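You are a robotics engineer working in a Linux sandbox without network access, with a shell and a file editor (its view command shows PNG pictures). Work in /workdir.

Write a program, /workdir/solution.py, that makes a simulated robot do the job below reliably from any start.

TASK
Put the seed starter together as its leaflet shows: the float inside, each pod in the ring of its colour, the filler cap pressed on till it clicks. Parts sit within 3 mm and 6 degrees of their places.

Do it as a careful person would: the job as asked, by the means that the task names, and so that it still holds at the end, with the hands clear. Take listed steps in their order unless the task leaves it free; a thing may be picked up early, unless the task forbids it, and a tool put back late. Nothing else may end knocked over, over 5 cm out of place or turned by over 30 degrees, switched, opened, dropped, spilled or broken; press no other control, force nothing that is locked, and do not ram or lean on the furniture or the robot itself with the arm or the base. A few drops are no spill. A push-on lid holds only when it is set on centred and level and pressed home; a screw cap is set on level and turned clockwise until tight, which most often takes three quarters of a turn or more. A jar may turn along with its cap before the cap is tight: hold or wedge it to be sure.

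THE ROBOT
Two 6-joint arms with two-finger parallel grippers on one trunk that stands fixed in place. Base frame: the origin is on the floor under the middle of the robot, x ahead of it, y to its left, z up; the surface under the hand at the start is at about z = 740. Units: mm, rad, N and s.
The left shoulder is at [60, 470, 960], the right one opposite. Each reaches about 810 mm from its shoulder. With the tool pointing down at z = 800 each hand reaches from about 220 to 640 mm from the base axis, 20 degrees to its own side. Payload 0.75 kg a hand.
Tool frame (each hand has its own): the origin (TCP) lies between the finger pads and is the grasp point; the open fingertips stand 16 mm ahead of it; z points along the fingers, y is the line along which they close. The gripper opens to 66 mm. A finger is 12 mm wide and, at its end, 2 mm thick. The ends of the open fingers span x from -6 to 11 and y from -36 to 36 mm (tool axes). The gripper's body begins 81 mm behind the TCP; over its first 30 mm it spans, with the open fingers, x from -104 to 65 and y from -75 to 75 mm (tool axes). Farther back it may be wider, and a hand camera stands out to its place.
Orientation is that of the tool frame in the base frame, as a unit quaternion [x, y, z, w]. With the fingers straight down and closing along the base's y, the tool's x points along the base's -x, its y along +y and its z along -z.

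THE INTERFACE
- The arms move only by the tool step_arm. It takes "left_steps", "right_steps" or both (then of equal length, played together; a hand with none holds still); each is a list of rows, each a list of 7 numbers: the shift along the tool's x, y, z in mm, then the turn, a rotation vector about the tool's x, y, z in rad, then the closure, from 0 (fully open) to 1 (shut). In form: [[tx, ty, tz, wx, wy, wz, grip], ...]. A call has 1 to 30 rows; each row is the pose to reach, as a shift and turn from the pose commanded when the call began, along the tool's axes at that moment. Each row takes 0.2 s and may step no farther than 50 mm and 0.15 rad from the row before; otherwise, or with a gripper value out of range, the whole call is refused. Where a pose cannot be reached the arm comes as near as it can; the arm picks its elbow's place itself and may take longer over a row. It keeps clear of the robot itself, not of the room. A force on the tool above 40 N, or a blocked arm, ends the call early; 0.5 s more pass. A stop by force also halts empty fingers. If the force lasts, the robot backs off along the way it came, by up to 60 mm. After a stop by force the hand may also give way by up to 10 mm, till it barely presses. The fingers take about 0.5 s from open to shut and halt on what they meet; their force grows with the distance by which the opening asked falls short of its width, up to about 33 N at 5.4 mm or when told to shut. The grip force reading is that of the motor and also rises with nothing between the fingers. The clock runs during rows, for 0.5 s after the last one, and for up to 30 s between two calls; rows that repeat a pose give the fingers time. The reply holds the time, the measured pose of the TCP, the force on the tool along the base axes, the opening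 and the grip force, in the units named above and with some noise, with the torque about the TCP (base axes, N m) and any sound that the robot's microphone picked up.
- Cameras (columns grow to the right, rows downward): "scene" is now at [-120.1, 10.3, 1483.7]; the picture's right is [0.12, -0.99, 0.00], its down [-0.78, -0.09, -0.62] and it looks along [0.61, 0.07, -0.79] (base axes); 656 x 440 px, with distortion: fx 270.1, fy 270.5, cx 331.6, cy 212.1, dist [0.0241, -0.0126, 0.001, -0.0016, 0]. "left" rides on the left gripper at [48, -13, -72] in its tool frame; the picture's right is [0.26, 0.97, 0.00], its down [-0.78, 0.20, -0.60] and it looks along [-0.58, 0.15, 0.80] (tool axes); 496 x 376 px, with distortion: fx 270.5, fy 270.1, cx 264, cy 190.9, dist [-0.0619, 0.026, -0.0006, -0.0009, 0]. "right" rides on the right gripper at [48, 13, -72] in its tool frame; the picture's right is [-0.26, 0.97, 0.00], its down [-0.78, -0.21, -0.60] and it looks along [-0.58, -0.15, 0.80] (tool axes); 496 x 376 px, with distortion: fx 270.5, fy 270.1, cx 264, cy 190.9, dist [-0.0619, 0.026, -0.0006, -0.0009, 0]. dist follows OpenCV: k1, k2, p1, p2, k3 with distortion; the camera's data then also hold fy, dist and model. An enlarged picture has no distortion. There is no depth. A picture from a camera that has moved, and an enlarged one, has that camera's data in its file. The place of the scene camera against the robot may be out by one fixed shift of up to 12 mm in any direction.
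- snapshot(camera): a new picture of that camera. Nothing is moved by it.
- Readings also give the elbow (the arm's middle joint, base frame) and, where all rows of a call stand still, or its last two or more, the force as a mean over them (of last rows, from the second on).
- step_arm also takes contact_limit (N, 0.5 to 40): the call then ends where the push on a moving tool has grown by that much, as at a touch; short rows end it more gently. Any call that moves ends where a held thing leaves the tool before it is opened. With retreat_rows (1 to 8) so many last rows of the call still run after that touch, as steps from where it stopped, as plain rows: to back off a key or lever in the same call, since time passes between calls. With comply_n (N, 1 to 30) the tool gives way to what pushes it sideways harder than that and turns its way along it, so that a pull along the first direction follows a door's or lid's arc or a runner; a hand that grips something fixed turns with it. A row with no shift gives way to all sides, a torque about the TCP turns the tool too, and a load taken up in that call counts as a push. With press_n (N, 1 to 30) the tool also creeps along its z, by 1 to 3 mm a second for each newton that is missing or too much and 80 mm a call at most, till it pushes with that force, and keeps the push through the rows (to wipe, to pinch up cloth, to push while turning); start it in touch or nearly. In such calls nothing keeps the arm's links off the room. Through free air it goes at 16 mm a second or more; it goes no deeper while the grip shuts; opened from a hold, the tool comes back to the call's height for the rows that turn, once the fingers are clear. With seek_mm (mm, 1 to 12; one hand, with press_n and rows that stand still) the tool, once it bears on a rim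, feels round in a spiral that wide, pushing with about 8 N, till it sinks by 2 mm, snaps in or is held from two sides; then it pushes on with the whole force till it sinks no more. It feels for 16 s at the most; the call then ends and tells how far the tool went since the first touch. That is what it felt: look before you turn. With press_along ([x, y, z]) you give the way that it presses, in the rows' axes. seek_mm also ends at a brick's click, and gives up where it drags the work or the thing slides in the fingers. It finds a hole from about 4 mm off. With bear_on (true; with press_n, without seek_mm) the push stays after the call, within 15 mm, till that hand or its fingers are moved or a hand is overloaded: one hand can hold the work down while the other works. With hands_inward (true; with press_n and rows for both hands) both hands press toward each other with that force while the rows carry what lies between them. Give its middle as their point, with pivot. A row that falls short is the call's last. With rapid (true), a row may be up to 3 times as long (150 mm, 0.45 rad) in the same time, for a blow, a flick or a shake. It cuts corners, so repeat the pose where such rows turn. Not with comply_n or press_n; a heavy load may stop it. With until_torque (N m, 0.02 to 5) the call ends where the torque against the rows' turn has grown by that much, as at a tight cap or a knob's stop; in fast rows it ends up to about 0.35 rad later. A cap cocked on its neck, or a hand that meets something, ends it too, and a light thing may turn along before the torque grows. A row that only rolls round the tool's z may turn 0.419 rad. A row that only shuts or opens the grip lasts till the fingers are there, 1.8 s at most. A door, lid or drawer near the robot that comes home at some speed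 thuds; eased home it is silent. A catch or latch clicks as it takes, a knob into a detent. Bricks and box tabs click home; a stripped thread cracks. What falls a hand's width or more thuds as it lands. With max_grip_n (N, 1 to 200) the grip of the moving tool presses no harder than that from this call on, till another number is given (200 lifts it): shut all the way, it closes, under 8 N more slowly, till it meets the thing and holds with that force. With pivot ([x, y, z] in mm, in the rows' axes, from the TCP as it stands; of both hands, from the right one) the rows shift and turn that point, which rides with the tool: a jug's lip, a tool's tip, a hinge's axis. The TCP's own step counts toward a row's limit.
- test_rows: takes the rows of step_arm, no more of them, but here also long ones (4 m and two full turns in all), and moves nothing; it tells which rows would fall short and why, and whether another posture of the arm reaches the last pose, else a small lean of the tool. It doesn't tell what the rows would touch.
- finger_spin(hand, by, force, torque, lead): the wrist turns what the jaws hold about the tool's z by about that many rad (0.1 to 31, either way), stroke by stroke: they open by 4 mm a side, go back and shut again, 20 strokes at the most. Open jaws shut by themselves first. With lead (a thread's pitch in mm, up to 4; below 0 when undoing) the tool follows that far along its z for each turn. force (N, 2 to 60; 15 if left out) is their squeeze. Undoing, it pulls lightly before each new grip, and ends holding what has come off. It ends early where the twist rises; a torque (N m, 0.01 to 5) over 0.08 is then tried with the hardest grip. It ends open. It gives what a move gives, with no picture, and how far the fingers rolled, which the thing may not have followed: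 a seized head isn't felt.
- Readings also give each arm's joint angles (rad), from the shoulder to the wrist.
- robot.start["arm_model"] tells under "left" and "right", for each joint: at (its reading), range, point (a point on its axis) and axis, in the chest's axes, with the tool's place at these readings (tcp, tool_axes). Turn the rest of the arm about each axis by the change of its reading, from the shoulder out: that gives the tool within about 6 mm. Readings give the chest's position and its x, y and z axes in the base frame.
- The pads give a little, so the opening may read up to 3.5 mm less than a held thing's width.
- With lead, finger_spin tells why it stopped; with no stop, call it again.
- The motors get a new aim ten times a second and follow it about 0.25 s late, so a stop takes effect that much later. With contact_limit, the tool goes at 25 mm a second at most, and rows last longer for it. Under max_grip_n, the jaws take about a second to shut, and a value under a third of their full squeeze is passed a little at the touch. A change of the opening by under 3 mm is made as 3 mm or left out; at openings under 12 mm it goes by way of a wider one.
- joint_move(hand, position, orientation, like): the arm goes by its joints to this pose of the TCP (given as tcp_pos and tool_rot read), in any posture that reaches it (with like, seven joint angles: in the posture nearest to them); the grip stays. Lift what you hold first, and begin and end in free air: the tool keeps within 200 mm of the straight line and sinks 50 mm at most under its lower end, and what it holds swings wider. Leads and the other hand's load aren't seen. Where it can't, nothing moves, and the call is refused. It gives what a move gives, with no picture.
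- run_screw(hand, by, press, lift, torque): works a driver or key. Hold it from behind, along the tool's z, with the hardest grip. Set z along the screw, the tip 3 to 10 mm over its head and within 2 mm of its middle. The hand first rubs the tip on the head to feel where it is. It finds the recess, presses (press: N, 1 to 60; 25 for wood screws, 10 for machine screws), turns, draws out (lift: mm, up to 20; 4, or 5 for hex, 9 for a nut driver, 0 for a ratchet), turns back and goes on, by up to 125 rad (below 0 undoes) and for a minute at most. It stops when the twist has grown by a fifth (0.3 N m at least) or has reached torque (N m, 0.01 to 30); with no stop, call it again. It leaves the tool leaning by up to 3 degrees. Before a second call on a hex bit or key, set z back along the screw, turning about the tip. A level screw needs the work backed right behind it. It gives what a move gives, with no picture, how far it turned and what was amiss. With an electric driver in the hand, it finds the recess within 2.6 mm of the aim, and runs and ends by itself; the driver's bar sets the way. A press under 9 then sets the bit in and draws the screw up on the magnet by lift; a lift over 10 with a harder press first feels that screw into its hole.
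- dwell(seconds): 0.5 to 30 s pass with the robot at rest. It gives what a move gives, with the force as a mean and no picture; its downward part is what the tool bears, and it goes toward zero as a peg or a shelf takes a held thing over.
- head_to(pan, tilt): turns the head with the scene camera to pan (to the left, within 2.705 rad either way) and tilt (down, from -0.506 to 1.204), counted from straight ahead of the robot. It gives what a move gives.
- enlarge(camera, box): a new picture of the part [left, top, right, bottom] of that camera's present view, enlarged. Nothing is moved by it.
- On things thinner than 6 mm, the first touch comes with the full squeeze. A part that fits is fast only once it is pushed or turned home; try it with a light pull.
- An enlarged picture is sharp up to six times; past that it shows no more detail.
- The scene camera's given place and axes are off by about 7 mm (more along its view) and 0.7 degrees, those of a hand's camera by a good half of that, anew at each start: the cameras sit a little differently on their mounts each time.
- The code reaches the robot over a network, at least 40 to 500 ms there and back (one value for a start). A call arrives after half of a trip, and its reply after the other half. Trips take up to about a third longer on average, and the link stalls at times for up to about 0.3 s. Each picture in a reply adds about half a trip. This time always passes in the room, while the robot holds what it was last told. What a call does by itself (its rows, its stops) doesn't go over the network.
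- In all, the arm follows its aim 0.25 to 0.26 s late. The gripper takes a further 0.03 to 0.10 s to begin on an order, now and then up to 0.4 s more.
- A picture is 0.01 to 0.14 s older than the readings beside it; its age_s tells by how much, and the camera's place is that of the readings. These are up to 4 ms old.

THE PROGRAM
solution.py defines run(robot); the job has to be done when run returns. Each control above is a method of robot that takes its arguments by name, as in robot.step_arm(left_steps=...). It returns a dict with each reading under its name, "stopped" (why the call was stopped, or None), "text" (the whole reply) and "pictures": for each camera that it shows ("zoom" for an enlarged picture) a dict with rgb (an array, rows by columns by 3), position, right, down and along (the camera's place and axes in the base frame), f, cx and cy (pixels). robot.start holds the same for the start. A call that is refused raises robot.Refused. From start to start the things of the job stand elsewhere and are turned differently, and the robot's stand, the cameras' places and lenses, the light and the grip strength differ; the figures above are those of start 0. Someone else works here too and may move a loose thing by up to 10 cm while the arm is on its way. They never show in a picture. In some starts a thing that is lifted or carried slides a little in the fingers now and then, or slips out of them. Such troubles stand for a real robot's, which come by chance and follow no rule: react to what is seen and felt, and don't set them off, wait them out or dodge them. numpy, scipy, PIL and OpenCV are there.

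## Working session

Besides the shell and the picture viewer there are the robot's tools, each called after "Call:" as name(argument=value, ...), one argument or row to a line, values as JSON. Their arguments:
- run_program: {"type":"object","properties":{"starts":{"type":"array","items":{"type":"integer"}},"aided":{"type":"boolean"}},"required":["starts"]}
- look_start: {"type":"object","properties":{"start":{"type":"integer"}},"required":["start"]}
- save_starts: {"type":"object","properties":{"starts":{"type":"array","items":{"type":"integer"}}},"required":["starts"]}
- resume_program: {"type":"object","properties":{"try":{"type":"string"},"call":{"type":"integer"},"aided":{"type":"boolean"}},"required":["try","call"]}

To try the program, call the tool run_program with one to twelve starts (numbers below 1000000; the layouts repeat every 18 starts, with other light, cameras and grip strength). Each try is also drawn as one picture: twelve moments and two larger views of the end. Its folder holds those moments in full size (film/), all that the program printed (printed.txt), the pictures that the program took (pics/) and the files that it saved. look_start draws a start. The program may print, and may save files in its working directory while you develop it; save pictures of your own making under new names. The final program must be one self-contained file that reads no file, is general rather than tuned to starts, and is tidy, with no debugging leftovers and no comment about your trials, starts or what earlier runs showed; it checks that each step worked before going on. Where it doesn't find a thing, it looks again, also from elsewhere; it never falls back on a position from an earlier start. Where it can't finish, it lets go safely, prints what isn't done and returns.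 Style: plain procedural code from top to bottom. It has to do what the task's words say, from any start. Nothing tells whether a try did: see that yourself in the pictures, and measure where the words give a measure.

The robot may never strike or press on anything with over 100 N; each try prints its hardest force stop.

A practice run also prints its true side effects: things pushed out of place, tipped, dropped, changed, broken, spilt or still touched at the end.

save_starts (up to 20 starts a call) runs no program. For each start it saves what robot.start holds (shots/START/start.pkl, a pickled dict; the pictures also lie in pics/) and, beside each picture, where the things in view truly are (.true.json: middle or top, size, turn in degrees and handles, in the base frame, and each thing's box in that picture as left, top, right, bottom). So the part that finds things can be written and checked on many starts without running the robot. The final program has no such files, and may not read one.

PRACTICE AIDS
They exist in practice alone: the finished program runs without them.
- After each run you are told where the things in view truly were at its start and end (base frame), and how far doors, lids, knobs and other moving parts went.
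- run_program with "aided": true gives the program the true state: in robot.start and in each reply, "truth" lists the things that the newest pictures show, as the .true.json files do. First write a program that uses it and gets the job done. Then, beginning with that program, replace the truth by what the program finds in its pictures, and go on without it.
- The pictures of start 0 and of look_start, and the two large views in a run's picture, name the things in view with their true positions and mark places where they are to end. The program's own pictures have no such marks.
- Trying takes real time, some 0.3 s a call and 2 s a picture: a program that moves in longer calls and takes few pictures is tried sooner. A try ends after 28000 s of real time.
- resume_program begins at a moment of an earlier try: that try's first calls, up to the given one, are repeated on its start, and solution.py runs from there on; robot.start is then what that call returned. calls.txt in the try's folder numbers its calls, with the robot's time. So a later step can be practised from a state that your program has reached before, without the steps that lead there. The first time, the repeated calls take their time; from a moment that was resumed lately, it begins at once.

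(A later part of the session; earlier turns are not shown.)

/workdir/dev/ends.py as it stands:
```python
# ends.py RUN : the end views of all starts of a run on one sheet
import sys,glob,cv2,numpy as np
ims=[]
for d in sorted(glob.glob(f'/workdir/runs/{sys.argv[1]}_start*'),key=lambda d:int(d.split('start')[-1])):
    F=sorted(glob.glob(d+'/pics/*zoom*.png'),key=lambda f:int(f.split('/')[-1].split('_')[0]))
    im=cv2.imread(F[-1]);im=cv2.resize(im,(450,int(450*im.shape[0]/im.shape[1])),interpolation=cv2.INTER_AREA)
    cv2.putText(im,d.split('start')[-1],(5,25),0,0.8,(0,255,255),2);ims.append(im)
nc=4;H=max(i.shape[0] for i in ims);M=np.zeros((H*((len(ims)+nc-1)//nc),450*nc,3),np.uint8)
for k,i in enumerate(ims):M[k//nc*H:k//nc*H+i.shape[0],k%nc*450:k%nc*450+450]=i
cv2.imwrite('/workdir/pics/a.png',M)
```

Call:
run_program(
  starts=[111,112,113,114,115,116,117,118,119,120,121,122],
)

```text
start 111: the program ran to its end; ended at 784 s after 697 calls; force stops 0; side effects: none; picture: runs/037_start111/film.png
truly, at the start (base frame, mm): seed starter tank middle [538.0, 21.0, 782.0], turned -100.0 degrees; level float middle [516.0, -430.0, 790.0], turned -67.0 degrees; grow deck middle [406.0, 370.0, 754.0], turned -73.0 degrees; red seed pod middle [677.0, -267.0, 785.0], turned -91.0 degrees; pod dome middle [337.0, -78.0, 755.0], turned -71.0 degrees; blue seed pod middle [608.0, -333.0, 785.0], turned -91.0 degrees; pod dome middle [360.0, -181.0, 755.0], turned -64.0 degrees; yellow seed pod middle [678.0, -199.0, 785.0], turned -91.0 degrees; pod dome middle [388.0, -302.0, 755.0], turned -75.0 degrees; yellow seed pod middle [609.0, -265.0, 785.0], turned -91.0 degrees; pod dome middle [483.0, -197.0, 755.0], turned -92.0 degrees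; red seed pod middle [610.0, -197.0, 785.0], turned -91.0 degrees; pod dome middle [484.0, -269.0, 755.0], turned -86.0 degrees; blue seed pod middle [676.0, -335.0, 785.0], turned -91.0 degrees; pod dome middle [515.0, -335.0, 755.0], turned -72.0 degrees; lamp post middle [661.0, -398.0, 847.0], turned -91.0 degrees
truly, at the end (base frame, mm): seed starter tank middle [338.0, 18.0, 782.0], turned -89.0 degrees; level float middle [361.0, -82.0, 798.0], turned -26.0 degrees; grow deck middle [319.0, 17.0, 831.0], turned -89.0 degrees; red seed pod middle [276.0, 53.0, 816.0], turned -49.0 degrees; pod dome middle [278.0, -14.0, 852.0], turned -129.0 degrees; blue seed pod middle [361.0, 54.0, 816.0], turned -17.0 degrees; pod dome middle [275.0, 119.0, 851.0], turned -101.0 degrees; yellow seed pod middle [361.0, -12.0, 815.0], turned -119.0 degrees; pod dome middle [360.0, 120.0, 851.0], turned 26.0 degrees; yellow seed pod middle [275.0, 118.0, 815.0], turned -37.0 degrees; pod dome middle [361.0, -12.0, 851.0], turned -30.0 degrees; red seed pod middle [360.0, 120.0, 815.0], turned -32.0 degrees; pod dome middle [361.0, 54.0, 852.0], turned -115.0 degrees; blue seed pod middle [278.0, -13.0, 816.0], turned -34.0 degrees; pod dome middle [276.0, 53.0, 852.0], turned 30.0 degrees; lamp post middle [421.0, 19.0, 883.0], turned -89.0 degrees
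Setback: the dome is not where it was
Setback: a move of the right arm fell short: stopped in row 4 (right hand): the held thing left the tool; the commanded pose is now the measured one
Setback: a move of the left arm fell short: stopped in row 4 (left hand): the held thing left the tool; the commanded pose is now the measured one
Done.

start 112: the program ran to its end; ended at 776 s after 705 calls; force stops 0; side effects: none; picture: runs/037_start112/film.png
truly, at the start (base frame, mm): seed starter tank middle [497.0, 13.0, 782.0], turned -87.0 degrees; level float middle [532.0, -433.0, 790.0], turned -97.0 degrees; grow deck middle [466.0, 345.0, 754.0], turned -78.0 degrees; red seed pod middle [667.0, -302.0, 785.0], turned -92.0 degrees; pod dome middle [391.0, -197.0, 755.0], turned -81.0 degrees; blue seed pod middle [597.0, -368.0, 785.0], turned -92.0 degrees; pod dome middle [456.0, -213.0, 755.0], turned -89.0 degrees; yellow seed pod middle [669.0, -234.0, 785.0], turned -92.0 degrees; pod dome middle [414.0, -329.0, 755.0], turned -62.0 degrees; yellow seed pod middle [599.0, -300.0, 785.0], turned -92.0 degrees; pod dome middle [520.0, -184.0, 755.0], turned -95.0 degrees; red seed pod middle [601.0, -232.0, 785.0], turned -92.0 degrees; pod dome middle [519.0, -252.0, 755.0], turned -100.0 degrees; blue seed pod middle [665.0, -370.0, 785.0], turned -92.0 degrees; pod dome middle [515.0, -353.0, 755.0], turned -82.0 degrees; lamp post middle [649.0, -434.0, 847.0], turned -92.0 degrees
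truly, at the end (base frame, mm): seed starter tank middle [327.0, 28.0, 782.0], turned -88.0 degrees; level float middle [350.0, -72.0, 798.0], turned 125.0 degrees; grow deck middle [307.0, 26.0, 831.0], turned -88.0 degrees; red seed pod middle [263.0, 62.0, 816.0], turned -50.0 degrees; pod dome middle [261.0, 126.0, 851.0], turned -140.0 degrees; blue seed pod middle [348.0, 64.0, 816.0], turned 19.0 degrees; pod dome middle [263.0, 62.0, 852.0], turned -22.0 degrees; yellow seed pod middle [350.0, -2.0, 815.0], turned 2.0 degrees; pod dome middle [346.0, 131.0, 851.0], turned 47.0 degrees; yellow seed pod middle [261.0, 127.0, 815.0], turned -9.0 degrees; pod dome middle [265.0, -4.0, 852.0], turned -82.0 degrees; red seed pod middle [345.0, 130.0, 815.0], turned -99.0 degrees; pod dome middle [349.0, -1.0, 851.0], turned -148.0 degrees; blue seed pod middle [265.0, -4.0, 816.0], turned -31.0 degrees; pod dome middle [347.0, 65.0, 852.0], turned -90.0 degrees; lamp post middle [410.0, 31.0, 883.0], turned -88.0 degrees
Setback: a move of the right arm fell short: stopped in row 1 (right hand): the held thing left the tool; the commanded pose is now the measured one
Setback: the dome is not where it was
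Done.

start 113: the program ran to its end; ended at 784 s after 671 calls; force stops 0; side effects: none; picture: runs/037_start113/film.png
truly, at the start (base frame, mm): seed starter tank middle [509.0, 18.0, 782.0], turned -80.0 degrees; level float middle [489.0, -344.0, 790.0], turned -103.0 degrees; grow deck middle [475.0, 383.0, 754.0], turned -84.0 degrees; red seed pod middle [661.0, -284.0, 785.0], turned -88.0 degrees; pod dome middle [428.0, -190.0, 755.0], turned -96.0 degrees; blue seed pod middle [595.0, -355.0, 785.0], turned -88.0 degrees; pod dome middle [449.0, -256.0, 755.0], turned -100.0 degrees; yellow seed pod middle [658.0, -216.0, 785.0], turned -88.0 degrees; pod dome middle [331.0, -339.0, 755.0], turned -63.0 degrees; yellow seed pod middle [593.0, -287.0, 785.0], turned -88.0 degrees; pod dome middle [519.0, -193.0, 755.0], turned -96.0 degrees; red seed pod middle [590.0, -219.0, 785.0], turned -88.0 degrees; pod dome middle [522.0, -268.0, 755.0], turned -96.0 degrees; blue seed pod middle [663.0, -352.0, 785.0], turned -88.0 degrees; pod dome middle [428.0, -323.0, 755.0], turned -76.0 degrees; lamp post middle [652.0, -417.0, 847.0], turned -88.0 degrees
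truly, at the end (base frame, mm): seed starter tank middle [337.0, 14.0, 782.0], turned -89.0 degrees; level float middle [360.0, -86.0, 798.0], turned 99.0 degrees; grow deck middle [318.0, 12.0, 831.0], turned -88.0 degrees; red seed pod middle [275.0, 48.0, 816.0], turned -65.0 degrees; pod dome middle [274.0, 47.0, 852.0], turned -144.0 degrees; blue seed pod middle [359.0, 50.0, 816.0], turned 35.0 degrees; pod dome middle [359.0, 50.0, 852.0], turned -138.0 degrees; yellow seed pod middle [361.0, -15.0, 815.0], turned 32.0 degrees; pod dome middle [357.0, 115.0, 851.0], turned -103.0 degrees; yellow seed pod middle [274.0, 114.0, 815.0], turned -17.0 degrees; pod dome middle [277.0, -19.0, 852.0], turned -104.0 degrees; red seed pod middle [357.0, 116.0, 815.0], turned 2.0 degrees; pod dome middle [360.0, -15.0, 851.0], turned -24.0 degrees; blue seed pod middle [277.0, -18.0, 816.0], turned -25.0 degrees; pod dome middle [273.0, 113.0, 851.0], turned -93.0 degrees; lamp post middle [420.0, 16.0, 883.0], turned -89.0 degrees
Done.

start 114: the program ran to its end; ended at 773 s after 683 calls; force stops 0; side effects: none; picture: runs/037_start114/film.png
truly, at the start (base frame, mm): seed starter tank middle [529.0, 25.0, 782.0], turned -89.0 degrees; level float middle [531.0, -279.0, 790.0], turned -77.0 degrees; grow deck middle [430.0, 360.0, 754.0], turned -98.0 degrees; red seed pod middle [667.0, -242.0, 785.0], turned -90.0 degrees; pod dome middle [334.0, -90.0, 755.0], turned -126.0 degrees; blue seed pod middle [599.0, -310.0, 785.0], turned -90.0 degrees; pod dome middle [454.0, -269.0, 755.0], turned -92.0 degrees; yellow seed pod middle [667.0, -174.0, 785.0], turned -90.0 degrees; pod dome middle [351.0, -354.0, 755.0], turned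 -76.0 degrees; yellow seed pod middle [599.0, -242.0, 785.0], turned -90.0 degrees; pod dome middle [508.0, -193.0, 755.0], turned -109.0 degrees; red seed pod middle [599.0, -174.0, 785.0], turned -90.0 degrees; pod dome middle [389.0, -176.0, 755.0], turned -68.0 degrees; blue seed pod middle [667.0, -310.0, 785.0], turned -90.0 degrees; pod dome middle [520.0, -352.0, 755.0], turned -87.0 degrees; lamp post middle [653.0, -374.0, 847.0], turned -90.0 degrees
truly, at the end (base frame, mm): seed starter tank middle [337.0, 26.0, 782.0], turned -87.0 degrees; level float middle [363.0, -73.0, 798.0], turned -76.0 degrees; grow deck middle [317.0, 25.0, 831.0], turned -87.0 degrees; red seed pod middle [273.0, 60.0, 816.0], turned -57.0 degrees; pod dome middle [271.0, 125.0, 851.0], turned -33.0 degrees; blue seed pod middle [358.0, 63.0, 816.0], turned -17.0 degrees; pod dome middle [273.0, 60.0, 852.0], turned -101.0 degrees; yellow seed pod middle [360.0, -2.0, 815.0], turned -117.0 degrees; pod dome middle [355.0, 130.0, 851.0], turned 36.0 degrees; yellow seed pod middle [270.0, 125.0, 815.0], turned -47.0 degrees; pod dome middle [277.0, -5.0, 852.0], turned -76.0 degrees; red seed pod middle [354.0, 130.0, 815.0], turned -25.0 degrees; pod dome middle [358.0, 64.0, 852.0], turned -116.0 degrees; blue seed pod middle [277.0, -6.0, 816.0], turned -58.0 degrees; pod dome middle [360.0, -1.0, 851.0], turned -104.0 degrees; lamp post middle [420.0, 30.0, 883.0], turned -87.0 degrees
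Setback: the deck is not where it was
Done.

start 115: the program ran to its end; ended at 922 s after 723 calls; force stops 0; side effects: none; picture: runs/037_start115/film.png
truly, at the start (base frame, mm): seed starter tank middle [539.0, 35.0, 782.0], turned -89.0 degrees; level float middle [498.0, -439.0, 790.0], turned -89.0 degrees; grow deck middle [411.0, 359.0, 754.0], turned -95.0 degrees; red seed pod middle [656.0, -271.0, 785.0], turned -88.0 degrees; pod dome middle [322.0, -133.0, 755.0], turned -73.0 degrees; blue seed pod middle [591.0, -342.0, 785.0], turned -88.0 degrees; pod dome middle [371.0, -282.0, 755.0], turned -63.0 degrees; yellow seed pod middle [653.0, -204.0, 785.0], turned -88.0 degrees; pod dome middle [349.0, -204.0, 755.0], turned -114.0 degrees; yellow seed pod middle [588.0, -274.0, 785.0], turned -88.0 degrees; pod dome middle [505.0, -166.0, 755.0], turned -84.0 degrees; red seed pod middle [585.0, -206.0, 785.0], turned -88.0 degrees; pod dome middle [495.0, -258.0, 755.0], turned -67.0 degrees; blue seed pod middle [658.0, -339.0, 785.0], turned -88.0 degrees; pod dome middle [506.0, -344.0, 755.0], turned -93.0 degrees; lamp post middle [647.0, -404.0, 847.0], turned -88.0 degrees
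truly, at the end (base frame, mm): seed starter tank middle [336.0, 24.0, 782.0], turned -88.0 degrees; level float middle [360.0, -76.0, 798.0], turned 123.0 degrees; grow deck middle [317.0, 22.0, 831.0], turned -88.0 degrees; red seed pod middle [273.0, 59.0, 816.0], turned -54.0 degrees; pod dome middle [357.0, 60.0, 852.0], turned -123.0 degrees; blue seed pod middle [356.0, 61.0, 816.0], turned -19.0 degrees; pod dome middle [354.0, 126.0, 851.0], turned -93.0 degrees; yellow seed pod middle [360.0, -5.0, 815.0], turned -103.0 degrees; pod dome middle [271.0, 124.0, 851.0], turned -145.0 degrees; yellow seed pod middle [271.0, 124.0, 815.0], turned 1.0 degrees; pod dome middle [277.0, -9.0, 852.0], turned -83.0 degrees; red seed pod middle [354.0, 126.0, 815.0], turned -22.0 degrees; pod dome middle [360.0, -5.0, 851.0], turned -14.0 degrees; blue seed pod middle [276.0, -9.0, 816.0], turned -51.0 degrees; pod dome middle [273.0, 57.0, 852.0], turned 6.0 degrees; lamp post middle [419.0, 27.0, 883.0], turned -88.0 degrees
Done.

start 116: the program ran to its end; ended at 944 s after 663 calls; force stops 0; side effects: none; picture: runs/037_start116/film.png
truly, at the start (base frame, mm): seed starter tank middle [569.0, 34.0, 782.0], turned -95.0 degrees; level float middle [512.0, -439.0, 790.0], turned -94.0 degrees; grow deck middle [434.0, 373.0, 754.0], turned -87.0 degrees; red seed pod middle [663.0, -276.0, 785.0], turned -87.0 degrees; pod dome middle [358.0, -180.0, 755.0], turned -104.0 degrees; blue seed pod middle [599.0, -348.0, 785.0], turned -87.0 degrees; pod dome middle [425.0, -252.0, 755.0], turned -120.0 degrees; yellow seed pod middle [659.0, -209.0, 785.0], turned -87.0 degrees; pod dome middle [342.0, -306.0, 755.0], turned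 -97.0 degrees; yellow seed pod middle [595.0, -280.0, 785.0], turned -87.0 degrees; pod dome middle [471.0, -164.0, 755.0], turned -59.0 degrees; red seed pod middle [591.0, -212.0, 785.0], turned -87.0 degrees; pod dome middle [509.0, -253.0, 755.0], turned -109.0 degrees; blue seed pod middle [666.0, -344.0, 785.0], turned -87.0 degrees; pod dome middle [445.0, -335.0, 755.0], turned -88.0 degrees; lamp post middle [656.0, -409.0, 847.0], turned -87.0 degrees
truly, at the end (base frame, mm): seed starter tank middle [338.0, 26.0, 782.0], turned -88.0 degrees; level float middle [362.0, -74.0, 798.0], turned 137.0 degrees; grow deck middle [318.0, 25.0, 831.0], turned -88.0 degrees; red seed pod middle [275.0, 60.0, 816.0], turned -35.0 degrees; pod dome middle [359.0, 64.0, 852.0], turned -152.0 degrees; blue seed pod middle [359.0, 64.0, 816.0], turned -19.0 degrees; pod dome middle [275.0, 60.0, 852.0], turned -38.0 degrees; yellow seed pod middle [361.0, -3.0, 815.0], turned 9.0 degrees; pod dome middle [357.0, 128.0, 851.0], turned -133.0 degrees; yellow seed pod middle [274.0, 126.0, 815.0], turned -26.0 degrees; pod dome middle [277.0, -6.0, 852.0], turned -27.0 degrees; red seed pod middle [357.0, 129.0, 815.0], turned -39.0 degrees; pod dome middle [360.0, -3.0, 851.0], turned -67.0 degrees; blue seed pod middle [277.0, -6.0, 816.0], turned -19.0 degrees; pod dome middle [274.0, 126.0, 851.0], turned -107.0 degrees; lamp post middle [421.0, 28.0, 883.0], turned -88.0 degrees
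Done.

start 117: the program ran to its end; ended at 1186 s after 749 calls; force stops 0; side effects: none; picture: runs/037_start117/film.png
truly, at the start (base frame, mm): seed starter tank middle [584.0, 16.0, 782.0], turned -90.0 degrees; level float middle [510.0, -440.0, 790.0], turned -86.0 degrees; grow deck middle [488.0, 351.0, 754.0], turned -92.0 degrees; red seed pod middle [658.0, -277.0, 785.0], turned -92.0 degrees; pod dome middle [407.0, -87.0, 755.0], turned -120.0 degrees; blue seed pod middle [588.0, -343.0, 785.0], turned -92.0 degrees; pod dome middle [336.0, -261.0, 755.0], turned -93.0 degrees; yellow seed pod middle [660.0, -209.0, 785.0], turned -92.0 degrees; pod dome middle [400.0, -333.0, 755.0], turned -66.0 degrees; yellow seed pod middle [590.0, -275.0, 785.0], turned -92.0 degrees; pod dome middle [458.0, -184.0, 755.0], turned -118.0 degrees; red seed pod middle [592.0, -207.0, 785.0], turned -92.0 degrees; pod dome middle [490.0, -271.0, 755.0], turned -93.0 degrees; blue seed pod middle [656.0, -345.0, 785.0], turned -92.0 degrees; pod dome middle [500.0, -336.0, 755.0], turned -75.0 degrees; lamp post middle [640.0, -409.0, 847.0], turned -92.0 degrees
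truly, at the end (base frame, mm): seed starter tank middle [345.0, 12.0, 782.0], turned -89.0 degrees; level float middle [368.0, -89.0, 798.0], turned 134.0 degrees; grow deck middle [325.0, 11.0, 831.0], turned -89.0 degrees; red seed pod middle [282.0, 46.0, 816.0], turned -62.0 degrees; pod dome middle [281.0, 114.0, 851.0], turned 130.0 degrees; blue seed pod middle [366.0, 48.0, 816.0], turned 14.0 degrees; pod dome middle [363.0, 115.0, 851.0], turned -131.0 degrees; yellow seed pod middle [368.0, -17.0, 815.0], turned -9.0 degrees; pod dome middle [365.0, 49.0, 852.0], turned 38.0 degrees; yellow seed pod middle [281.0, 114.0, 815.0], turned -106.0 degrees; pod dome middle [285.0, -19.0, 852.0], turned -45.0 degrees; red seed pod middle [364.0, 115.0, 815.0], turned -99.0 degrees; pod dome middle [367.0, -17.0, 851.0], turned -133.0 degrees; blue seed pod middle [284.0, -19.0, 816.0], turned -37.0 degrees; pod dome middle [281.0, 46.0, 852.0], turned -89.0 degrees; lamp post middle [428.0, 13.0, 883.0], turned -89.0 degrees
Setback: the dome has swung in the fingers
Done.

start 118: the program ran to its end; ended at 766 s after 645 calls; force stops 0; side effects: none; picture: runs/037_start118/film.png
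truly, at the start (base frame, mm): seed starter tank middle [511.0, 21.0, 782.0], turned -100.0 degrees; level float middle [439.0, -340.0, 790.0], turned -98.0 degrees; grow deck middle [402.0, 353.0, 754.0], turned -79.0 degrees; red seed pod middle [658.0, -275.0, 785.0], turned -87.0 degrees; pod dome middle [433.0, -196.0, 755.0], turned -103.0 degrees; blue seed pod middle [593.0, -346.0, 785.0], turned -87.0 degrees; pod dome middle [354.0, -267.0, 755.0], turned -62.0 degrees; yellow seed pod middle [655.0, -207.0, 785.0], turned -87.0 degrees; pod dome middle [456.0, -276.0, 755.0], turned -91.0 degrees; yellow seed pod middle [590.0, -278.0, 785.0], turned -87.0 degrees; pod dome middle [504.0, -186.0, 755.0], turned -78.0 degrees; red seed pod middle [587.0, -210.0, 785.0], turned -87.0 degrees; pod dome middle [518.0, -261.0, 755.0], turned -90.0 degrees; blue seed pod middle [661.0, -343.0, 785.0], turned -87.0 degrees; pod dome middle [508.0, -358.0, 755.0], turned -88.0 degrees; lamp post middle [650.0, -408.0, 847.0], turned -87.0 degrees
truly, at the end (base frame, mm): seed starter tank middle [331.0, 29.0, 782.0], turned -88.0 degrees; level float middle [356.0, -71.0, 798.0], turned -96.0 degrees; grow deck middle [311.0, 27.0, 831.0], turned -88.0 degrees; red seed pod middle [267.0, 63.0, 816.0], turned -58.0 degrees; pod dome middle [352.0, 66.0, 852.0], turned -141.0 degrees; blue seed pod middle [352.0, 66.0, 816.0], turned -17.0 degrees; pod dome middle [349.0, 131.0, 851.0], turned 32.0 degrees; yellow seed pod middle [354.0, 0.0, 815.0], turned -107.0 degrees; pod dome middle [266.0, 128.0, 851.0], turned 22.0 degrees; yellow seed pod middle [265.0, 128.0, 815.0], turned -8.0 degrees; pod dome middle [271.0, -3.0, 852.0], turned -46.0 degrees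; red seed pod middle [350.0, 131.0, 815.0], turned -19.0 degrees; pod dome middle [353.0, 0.0, 851.0], turned -39.0 degrees; blue seed pod middle [271.0, -3.0, 816.0], turned -26.0 degrees; pod dome middle [267.0, 62.0, 852.0], turned 15.0 degrees; lamp post middle [414.0, 31.0, 883.0], turned -88.0 degrees
Setback: the tank is not where it was
Done.

start 119: the program ran to its end; ended at 905 s after 711 calls; force stops 0; side effects: none; picture: runs/037_start119/film.png
truly, at the start (base frame, mm): seed starter tank middle [529.0, 19.0, 782.0], turned -83.0 degrees; level float middle [376.0, -407.0, 790.0], turned -115.0 degrees; grow deck middle [421.0, 380.0, 754.0], turned -84.0 degrees; red seed pod middle [660.0, -281.0, 785.0], turned -85.0 degrees; pod dome middle [387.0, -186.0, 755.0], turned -94.0 degrees; blue seed pod middle [598.0, -355.0, 785.0], turned -85.0 degrees; pod dome middle [375.0, -269.0, 755.0], turned -76.0 degrees; yellow seed pod middle [654.0, -213.0, 785.0], turned -85.0 degrees; pod dome middle [457.0, -211.0, 755.0], turned -88.0 degrees; yellow seed pod middle [592.0, -287.0, 785.0], turned -85.0 degrees; pod dome middle [518.0, -177.0, 755.0], turned -87.0 degrees; red seed pod middle [587.0, -219.0, 785.0], turned -85.0 degrees; pod dome middle [501.0, -275.0, 755.0], turned -88.0 degrees; blue seed pod middle [666.0, -349.0, 785.0], turned -85.0 degrees; pod dome middle [510.0, -347.0, 755.0], turned -88.0 degrees; lamp post middle [657.0, -414.0, 847.0], turned -85.0 degrees
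truly, at the end (base frame, mm): seed starter tank middle [337.0, 23.0, 782.0], turned -88.0 degrees; level float middle [361.0, -76.0, 798.0], turned 108.0 degrees; grow deck middle [318.0, 21.0, 831.0], turned -88.0 degrees; red seed pod middle [274.0, 57.0, 816.0], turned -47.0 degrees; pod dome middle [271.0, 121.0, 851.0], turned -142.0 degrees; blue seed pod middle [359.0, 60.0, 816.0], turned 22.0 degrees; pod dome middle [355.0, 126.0, 851.0], turned 17.0 degrees; yellow seed pod middle [361.0, -6.0, 815.0], turned 3.0 degrees; pod dome middle [275.0, 56.0, 852.0], turned -137.0 degrees; yellow seed pod middle [271.0, 122.0, 815.0], turned 3.0 degrees; pod dome middle [277.0, -9.0, 852.0], turned -86.0 degrees; red seed pod middle [355.0, 125.0, 815.0], turned -17.0 degrees; pod dome middle [361.0, -6.0, 851.0], turned -26.0 degrees; blue seed pod middle [277.0, -9.0, 816.0], turned -27.0 degrees; pod dome middle [358.0, 60.0, 852.0], turned 22.0 degrees; lamp post middle [420.0, 26.0, 883.0], turned -88.0 degrees
Setback: the post does not sit right
Done.

start 120: the program ran to its end; ended at 767 s after 687 calls; force stops 0; side effects: none; picture: runs/037_start120/film.png
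truly, at the start (base frame, mm): seed starter tank middle [577.0, 22.0, 782.0], turned -86.0 degrees; level float middle [533.0, -360.0, 790.0], turned -59.0 degrees; grow deck middle [388.0, 352.0, 754.0], turned -91.0 degrees; red seed pod middle [668.0, -276.0, 785.0], turned -87.0 degrees; pod dome middle [421.0, -112.0, 755.0], turned -78.0 degrees; blue seed pod middle [604.0, -348.0, 785.0], turned -87.0 degrees; pod dome middle [332.0, -205.0, 755.0], turned -66.0 degrees; yellow seed pod middle [664.0, -208.0, 785.0], turned -87.0 degrees; pod dome middle [456.0, -312.0, 755.0], turned -96.0 degrees; yellow seed pod middle [600.0, -280.0, 785.0], turned -87.0 degrees; pod dome middle [517.0, -182.0, 755.0], turned -59.0 degrees; red seed pod middle [596.0, -212.0, 785.0], turned -87.0 degrees; pod dome middle [437.0, -209.0, 755.0], turned -74.0 degrees; blue seed pod middle [672.0, -344.0, 785.0], turned -87.0 degrees; pod dome middle [523.0, -288.0, 755.0], turned -73.0 degrees; lamp post middle [661.0, -408.0, 847.0], turned -87.0 degrees
truly, at the end (base frame, mm): seed starter tank middle [340.0, 14.0, 782.0], turned -89.0 degrees; level float middle [362.0, -86.0, 798.0], turned -19.0 degrees; grow deck middle [321.0, 13.0, 831.0], turned -89.0 degrees; red seed pod middle [278.0, 48.0, 816.0], turned -50.0 degrees; pod dome middle [276.0, 115.0, 851.0], turned 174.0 degrees; blue seed pod middle [361.0, 50.0, 816.0], turned -29.0 degrees; pod dome middle [360.0, 117.0, 851.0], turned -114.0 degrees; yellow seed pod middle [363.0, -15.0, 815.0], turned -109.0 degrees; pod dome middle [361.0, 50.0, 852.0], turned 5.0 degrees; yellow seed pod middle [276.0, 115.0, 815.0], turned -38.0 degrees; pod dome middle [278.0, -17.0, 852.0], turned -58.0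 degrees; red seed pod middle [360.0, 117.0, 815.0], turned -27.0 degrees; pod dome middle [278.0, 48.0, 852.0], turned -92.0 degrees; blue seed pod middle [279.0, -16.0, 816.0], turned -57.0 degrees; pod dome middle [363.0, -15.0, 851.0], turned -32.0 degrees; lamp post middle [423.0, 15.0, 883.0], turned -89.0 degrees
Done.

start 121: the program ran to its end; ended at 918 s after 690 calls; force stops 0; side effects: none; picture: runs/037_start121/film.png
truly, at the start (base frame, mm): seed starter tank middle [568.0, 14.0, 782.0], turned -83.0 degrees; level float middle [440.0, -362.0, 790.0], turned -70.0 degrees; grow deck middle [401.0, 349.0, 754.0], turned -104.0 degrees; red seed pod middle [667.0, -308.0, 785.0], turned -94.0 degrees; pod dome middle [383.0, -174.0, 755.0], turned -94.0 degrees; blue seed pod middle [595.0, -371.0, 785.0], turned -94.0 degrees; pod dome middle [455.0, -265.0, 755.0], turned -101.0 degrees; yellow seed pod middle [672.0, -240.0, 785.0], turned -94.0 degrees; pod dome middle [324.0, -280.0, 755.0], turned -81.0 degrees; yellow seed pod middle [599.0, -303.0, 785.0], turned -94.0 degrees; pod dome middle [506.0, -190.0, 755.0], turned -93.0 degrees; red seed pod middle [604.0, -235.0, 785.0], turned -94.0 degrees; pod dome middle [521.0, -258.0, 755.0], turned -100.0 degrees; blue seed pod middle [663.0, -376.0, 785.0], turned -94.0 degrees; pod dome middle [520.0, -339.0, 755.0], turned -99.0 degrees; lamp post middle [644.0, -438.0, 847.0], turned -94.0 degrees
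truly, at the end (base frame, mm): seed starter tank middle [327.0, 32.0, 782.0], turned -89.0 degrees; level float middle [351.0, -68.0, 798.0], turned -178.0 degrees; grow deck middle [308.0, 31.0, 831.0], turned -89.0 degrees; red seed pod middle [264.0, 66.0, 816.0], turned -58.0 degrees; pod dome middle [262.0, 134.0, 851.0], turned -132.0 degrees; blue seed pod middle [349.0, 68.0, 816.0], turned 13.0 degrees; pod dome middle [349.0, 67.0, 852.0], turned 0.0 degrees; yellow seed pod middle [351.0, 2.0, 815.0], turned 22.0 degrees; pod dome middle [347.0, 133.0, 851.0], turned 11.0 degrees; yellow seed pod middle [263.0, 133.0, 815.0], turned -8.0 degrees; pod dome middle [266.0, 1.0, 852.0], turned -52.0 degrees; red seed pod middle [347.0, 134.0, 815.0], turned -28.0 degrees; pod dome middle [351.0, 2.0, 851.0], turned -29.0 degrees; blue seed pod middle [266.0, 1.0, 816.0], turned -28.0 degrees; pod dome middle [264.0, 66.0, 852.0], turned -8.0 degrees; lamp post middle [411.0, 34.0, 883.0], turned -89.0 degrees
Done.

start 122: the program ran to its end; ended at 918 s after 702 calls; force stops 0; side effects: none; picture: runs/037_start122/film.png
truly, at the start (base frame, mm): seed starter tank middle [568.0, 30.0, 782.0], turned -93.0 degrees; level float middle [540.0, -376.0, 790.0], turned -95.0 degrees; grow deck middle [456.0, 343.0, 754.0], turned -85.0 degrees; red seed pod middle [676.0, -253.0, 785.0], turned -90.0 degrees; pod dome middle [409.0, -126.0, 755.0], turned -58.0 degrees; blue seed pod middle [608.0, -320.0, 785.0], turned -90.0 degrees; pod dome middle [360.0, -214.0, 755.0], turned -92.0 degrees; yellow seed pod middle [676.0, -185.0, 785.0], turned -90.0 degrees; pod dome middle [333.0, -316.0, 755.0], turned -62.0 degrees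; yellow seed pod middle [608.0, -252.0, 785.0], turned -90.0 degrees; pod dome middle [479.0, -163.0, 755.0], turned -92.0 degrees; red seed pod middle [608.0, -184.0, 785.0], turned -90.0 degrees; pod dome middle [507.0, -263.0, 755.0], turned -66.0 degrees; blue seed pod middle [676.0, -321.0, 785.0], turned -90.0 degrees; pod dome middle [434.0, -341.0, 755.0], turned -68.0 degrees; lamp post middle [661.0, -385.0, 847.0], turned -90.0 degrees
truly, at the end (base frame, mm): seed starter tank middle [340.0, 13.0, 782.0], turned -89.0 degrees; level float middle [361.0, -88.0, 798.0], turned -55.0 degrees; grow deck middle [321.0, 12.0, 831.0], turned -89.0 degrees; red seed pod middle [278.0, 49.0, 816.0], turned -49.0 degrees; pod dome middle [364.0, -16.0, 851.0], turned -158.0 degrees; blue seed pod middle [362.0, 49.0, 816.0], turned -20.0 degrees; pod dome middle [278.0, 114.0, 851.0], turned -131.0 degrees; yellow seed pod middle [363.0, -16.0, 815.0], turned -109.0 degrees; pod dome middle [362.0, 115.0, 851.0], turned 40.0 degrees; yellow seed pod middle [278.0, 114.0, 815.0], turned -49.0 degrees; pod dome middle [278.0, 49.0, 852.0], turned -72.0 degrees; red seed pod middle [361.0, 115.0, 815.0], turned -27.0 degrees; pod dome middle [279.0, -18.0, 852.0], turned 46.0 degrees; blue seed pod middle [279.0, -18.0, 816.0], turned -57.0 degrees; pod dome middle [362.0, 50.0, 852.0], turned 33.0 degrees; lamp post middle [423.0, 13.0, 883.0], turned -89.0 degrees
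Done.
```

```bash
cd /workdir && md5sum solution.py && python3 dev/ends.py 037 && ls -la pics/a.png && for d in runs/037_*; do echo "== $d"; cat $d/printed.txt | tail -5; done
```

```text
ae4432f0749b6e0511dbf228a2531249  solution.py
-rw-r--r-- 1 agent agent 2040343 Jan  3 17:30 pics/a.png
== runs/037_start111
Setback: the dome is not where it was
Setback: a move of the right arm fell short: stopped in row 4 (right hand): the held thing left the tool; the commanded pose is now the measured one
Setback: a move of the left arm fell short: stopped in row 4 (left hand): the held thing left the tool; the commanded pose is now the measured one
Done.
== runs/037_start112
Setback: a move of the right arm fell short: stopped in row 1 (right hand): the held thing left the tool; the commanded pose is now the measured one
Setback: the dome is not where it was
Done.
== runs/037_start113
Done.
== runs/037_start114
Setback: the deck is not where it was
Done.
== runs/037_start115
Done.
== runs/037_start116
Done.
== runs/037_start117
Setback: the dome has swung in the fingers
Done.
== runs/037_start118
Setback: the tank is not where it was
Done.
== runs/037_start119
Setback: the post does not sit right
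Done.
== runs/037_start120
Done.
== runs/037_start121
Done.
== runs/037_start122
Done.
```

View /workdir/pics/a.png

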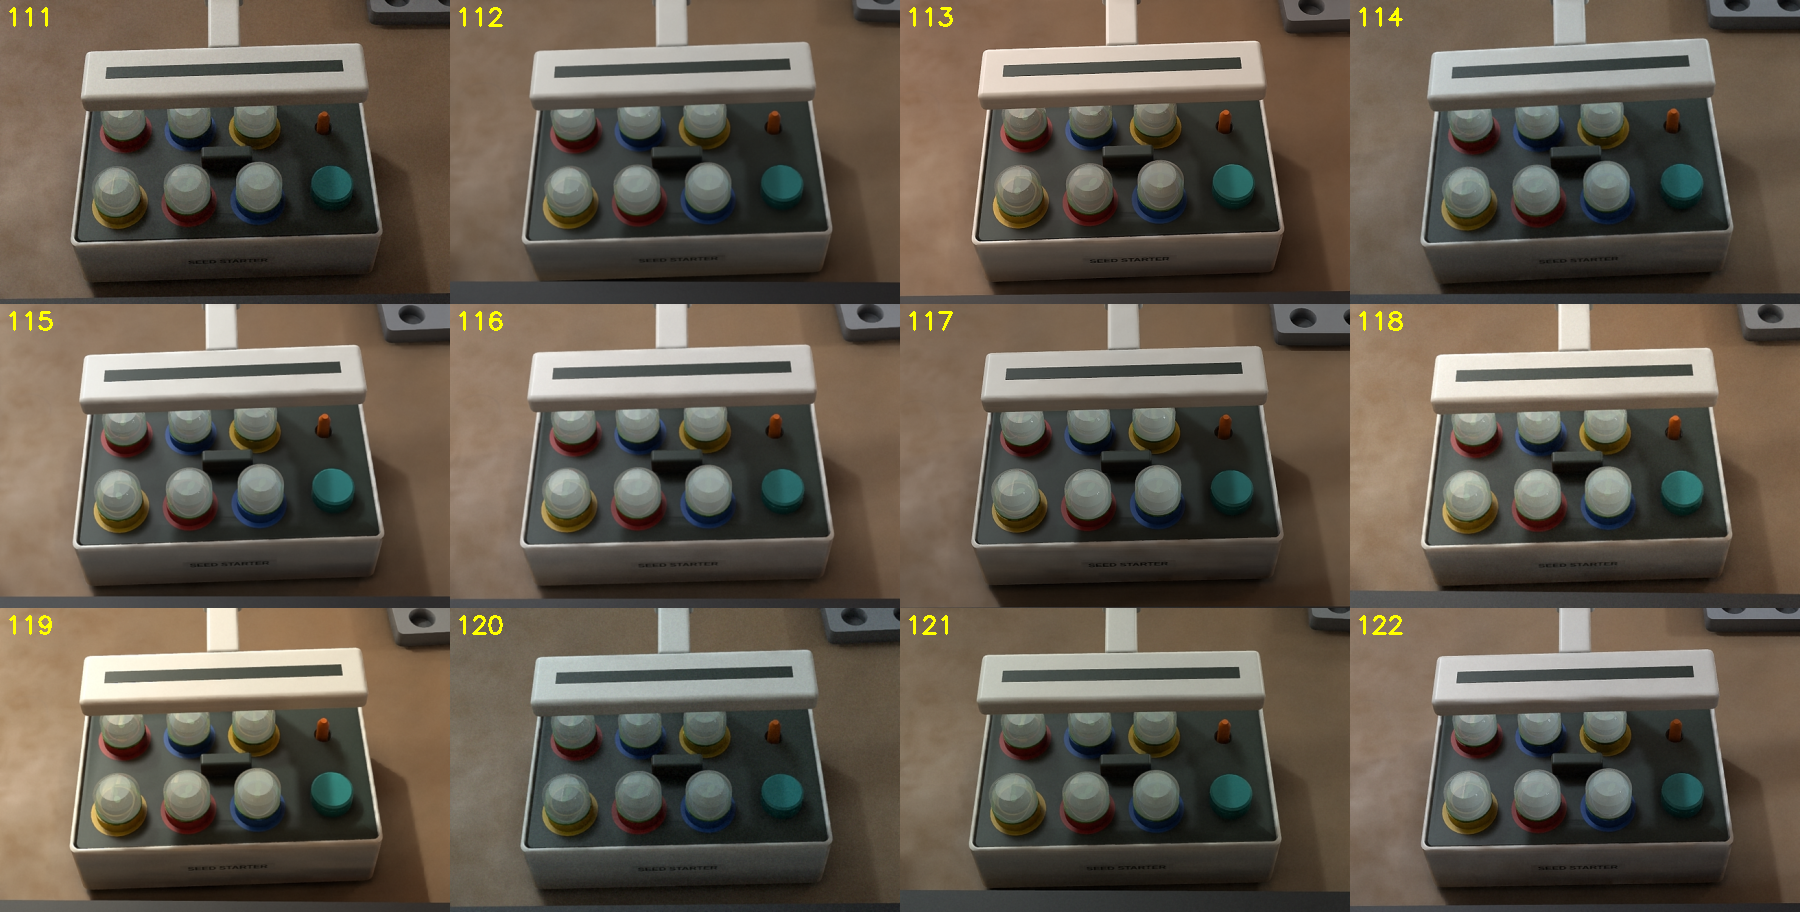

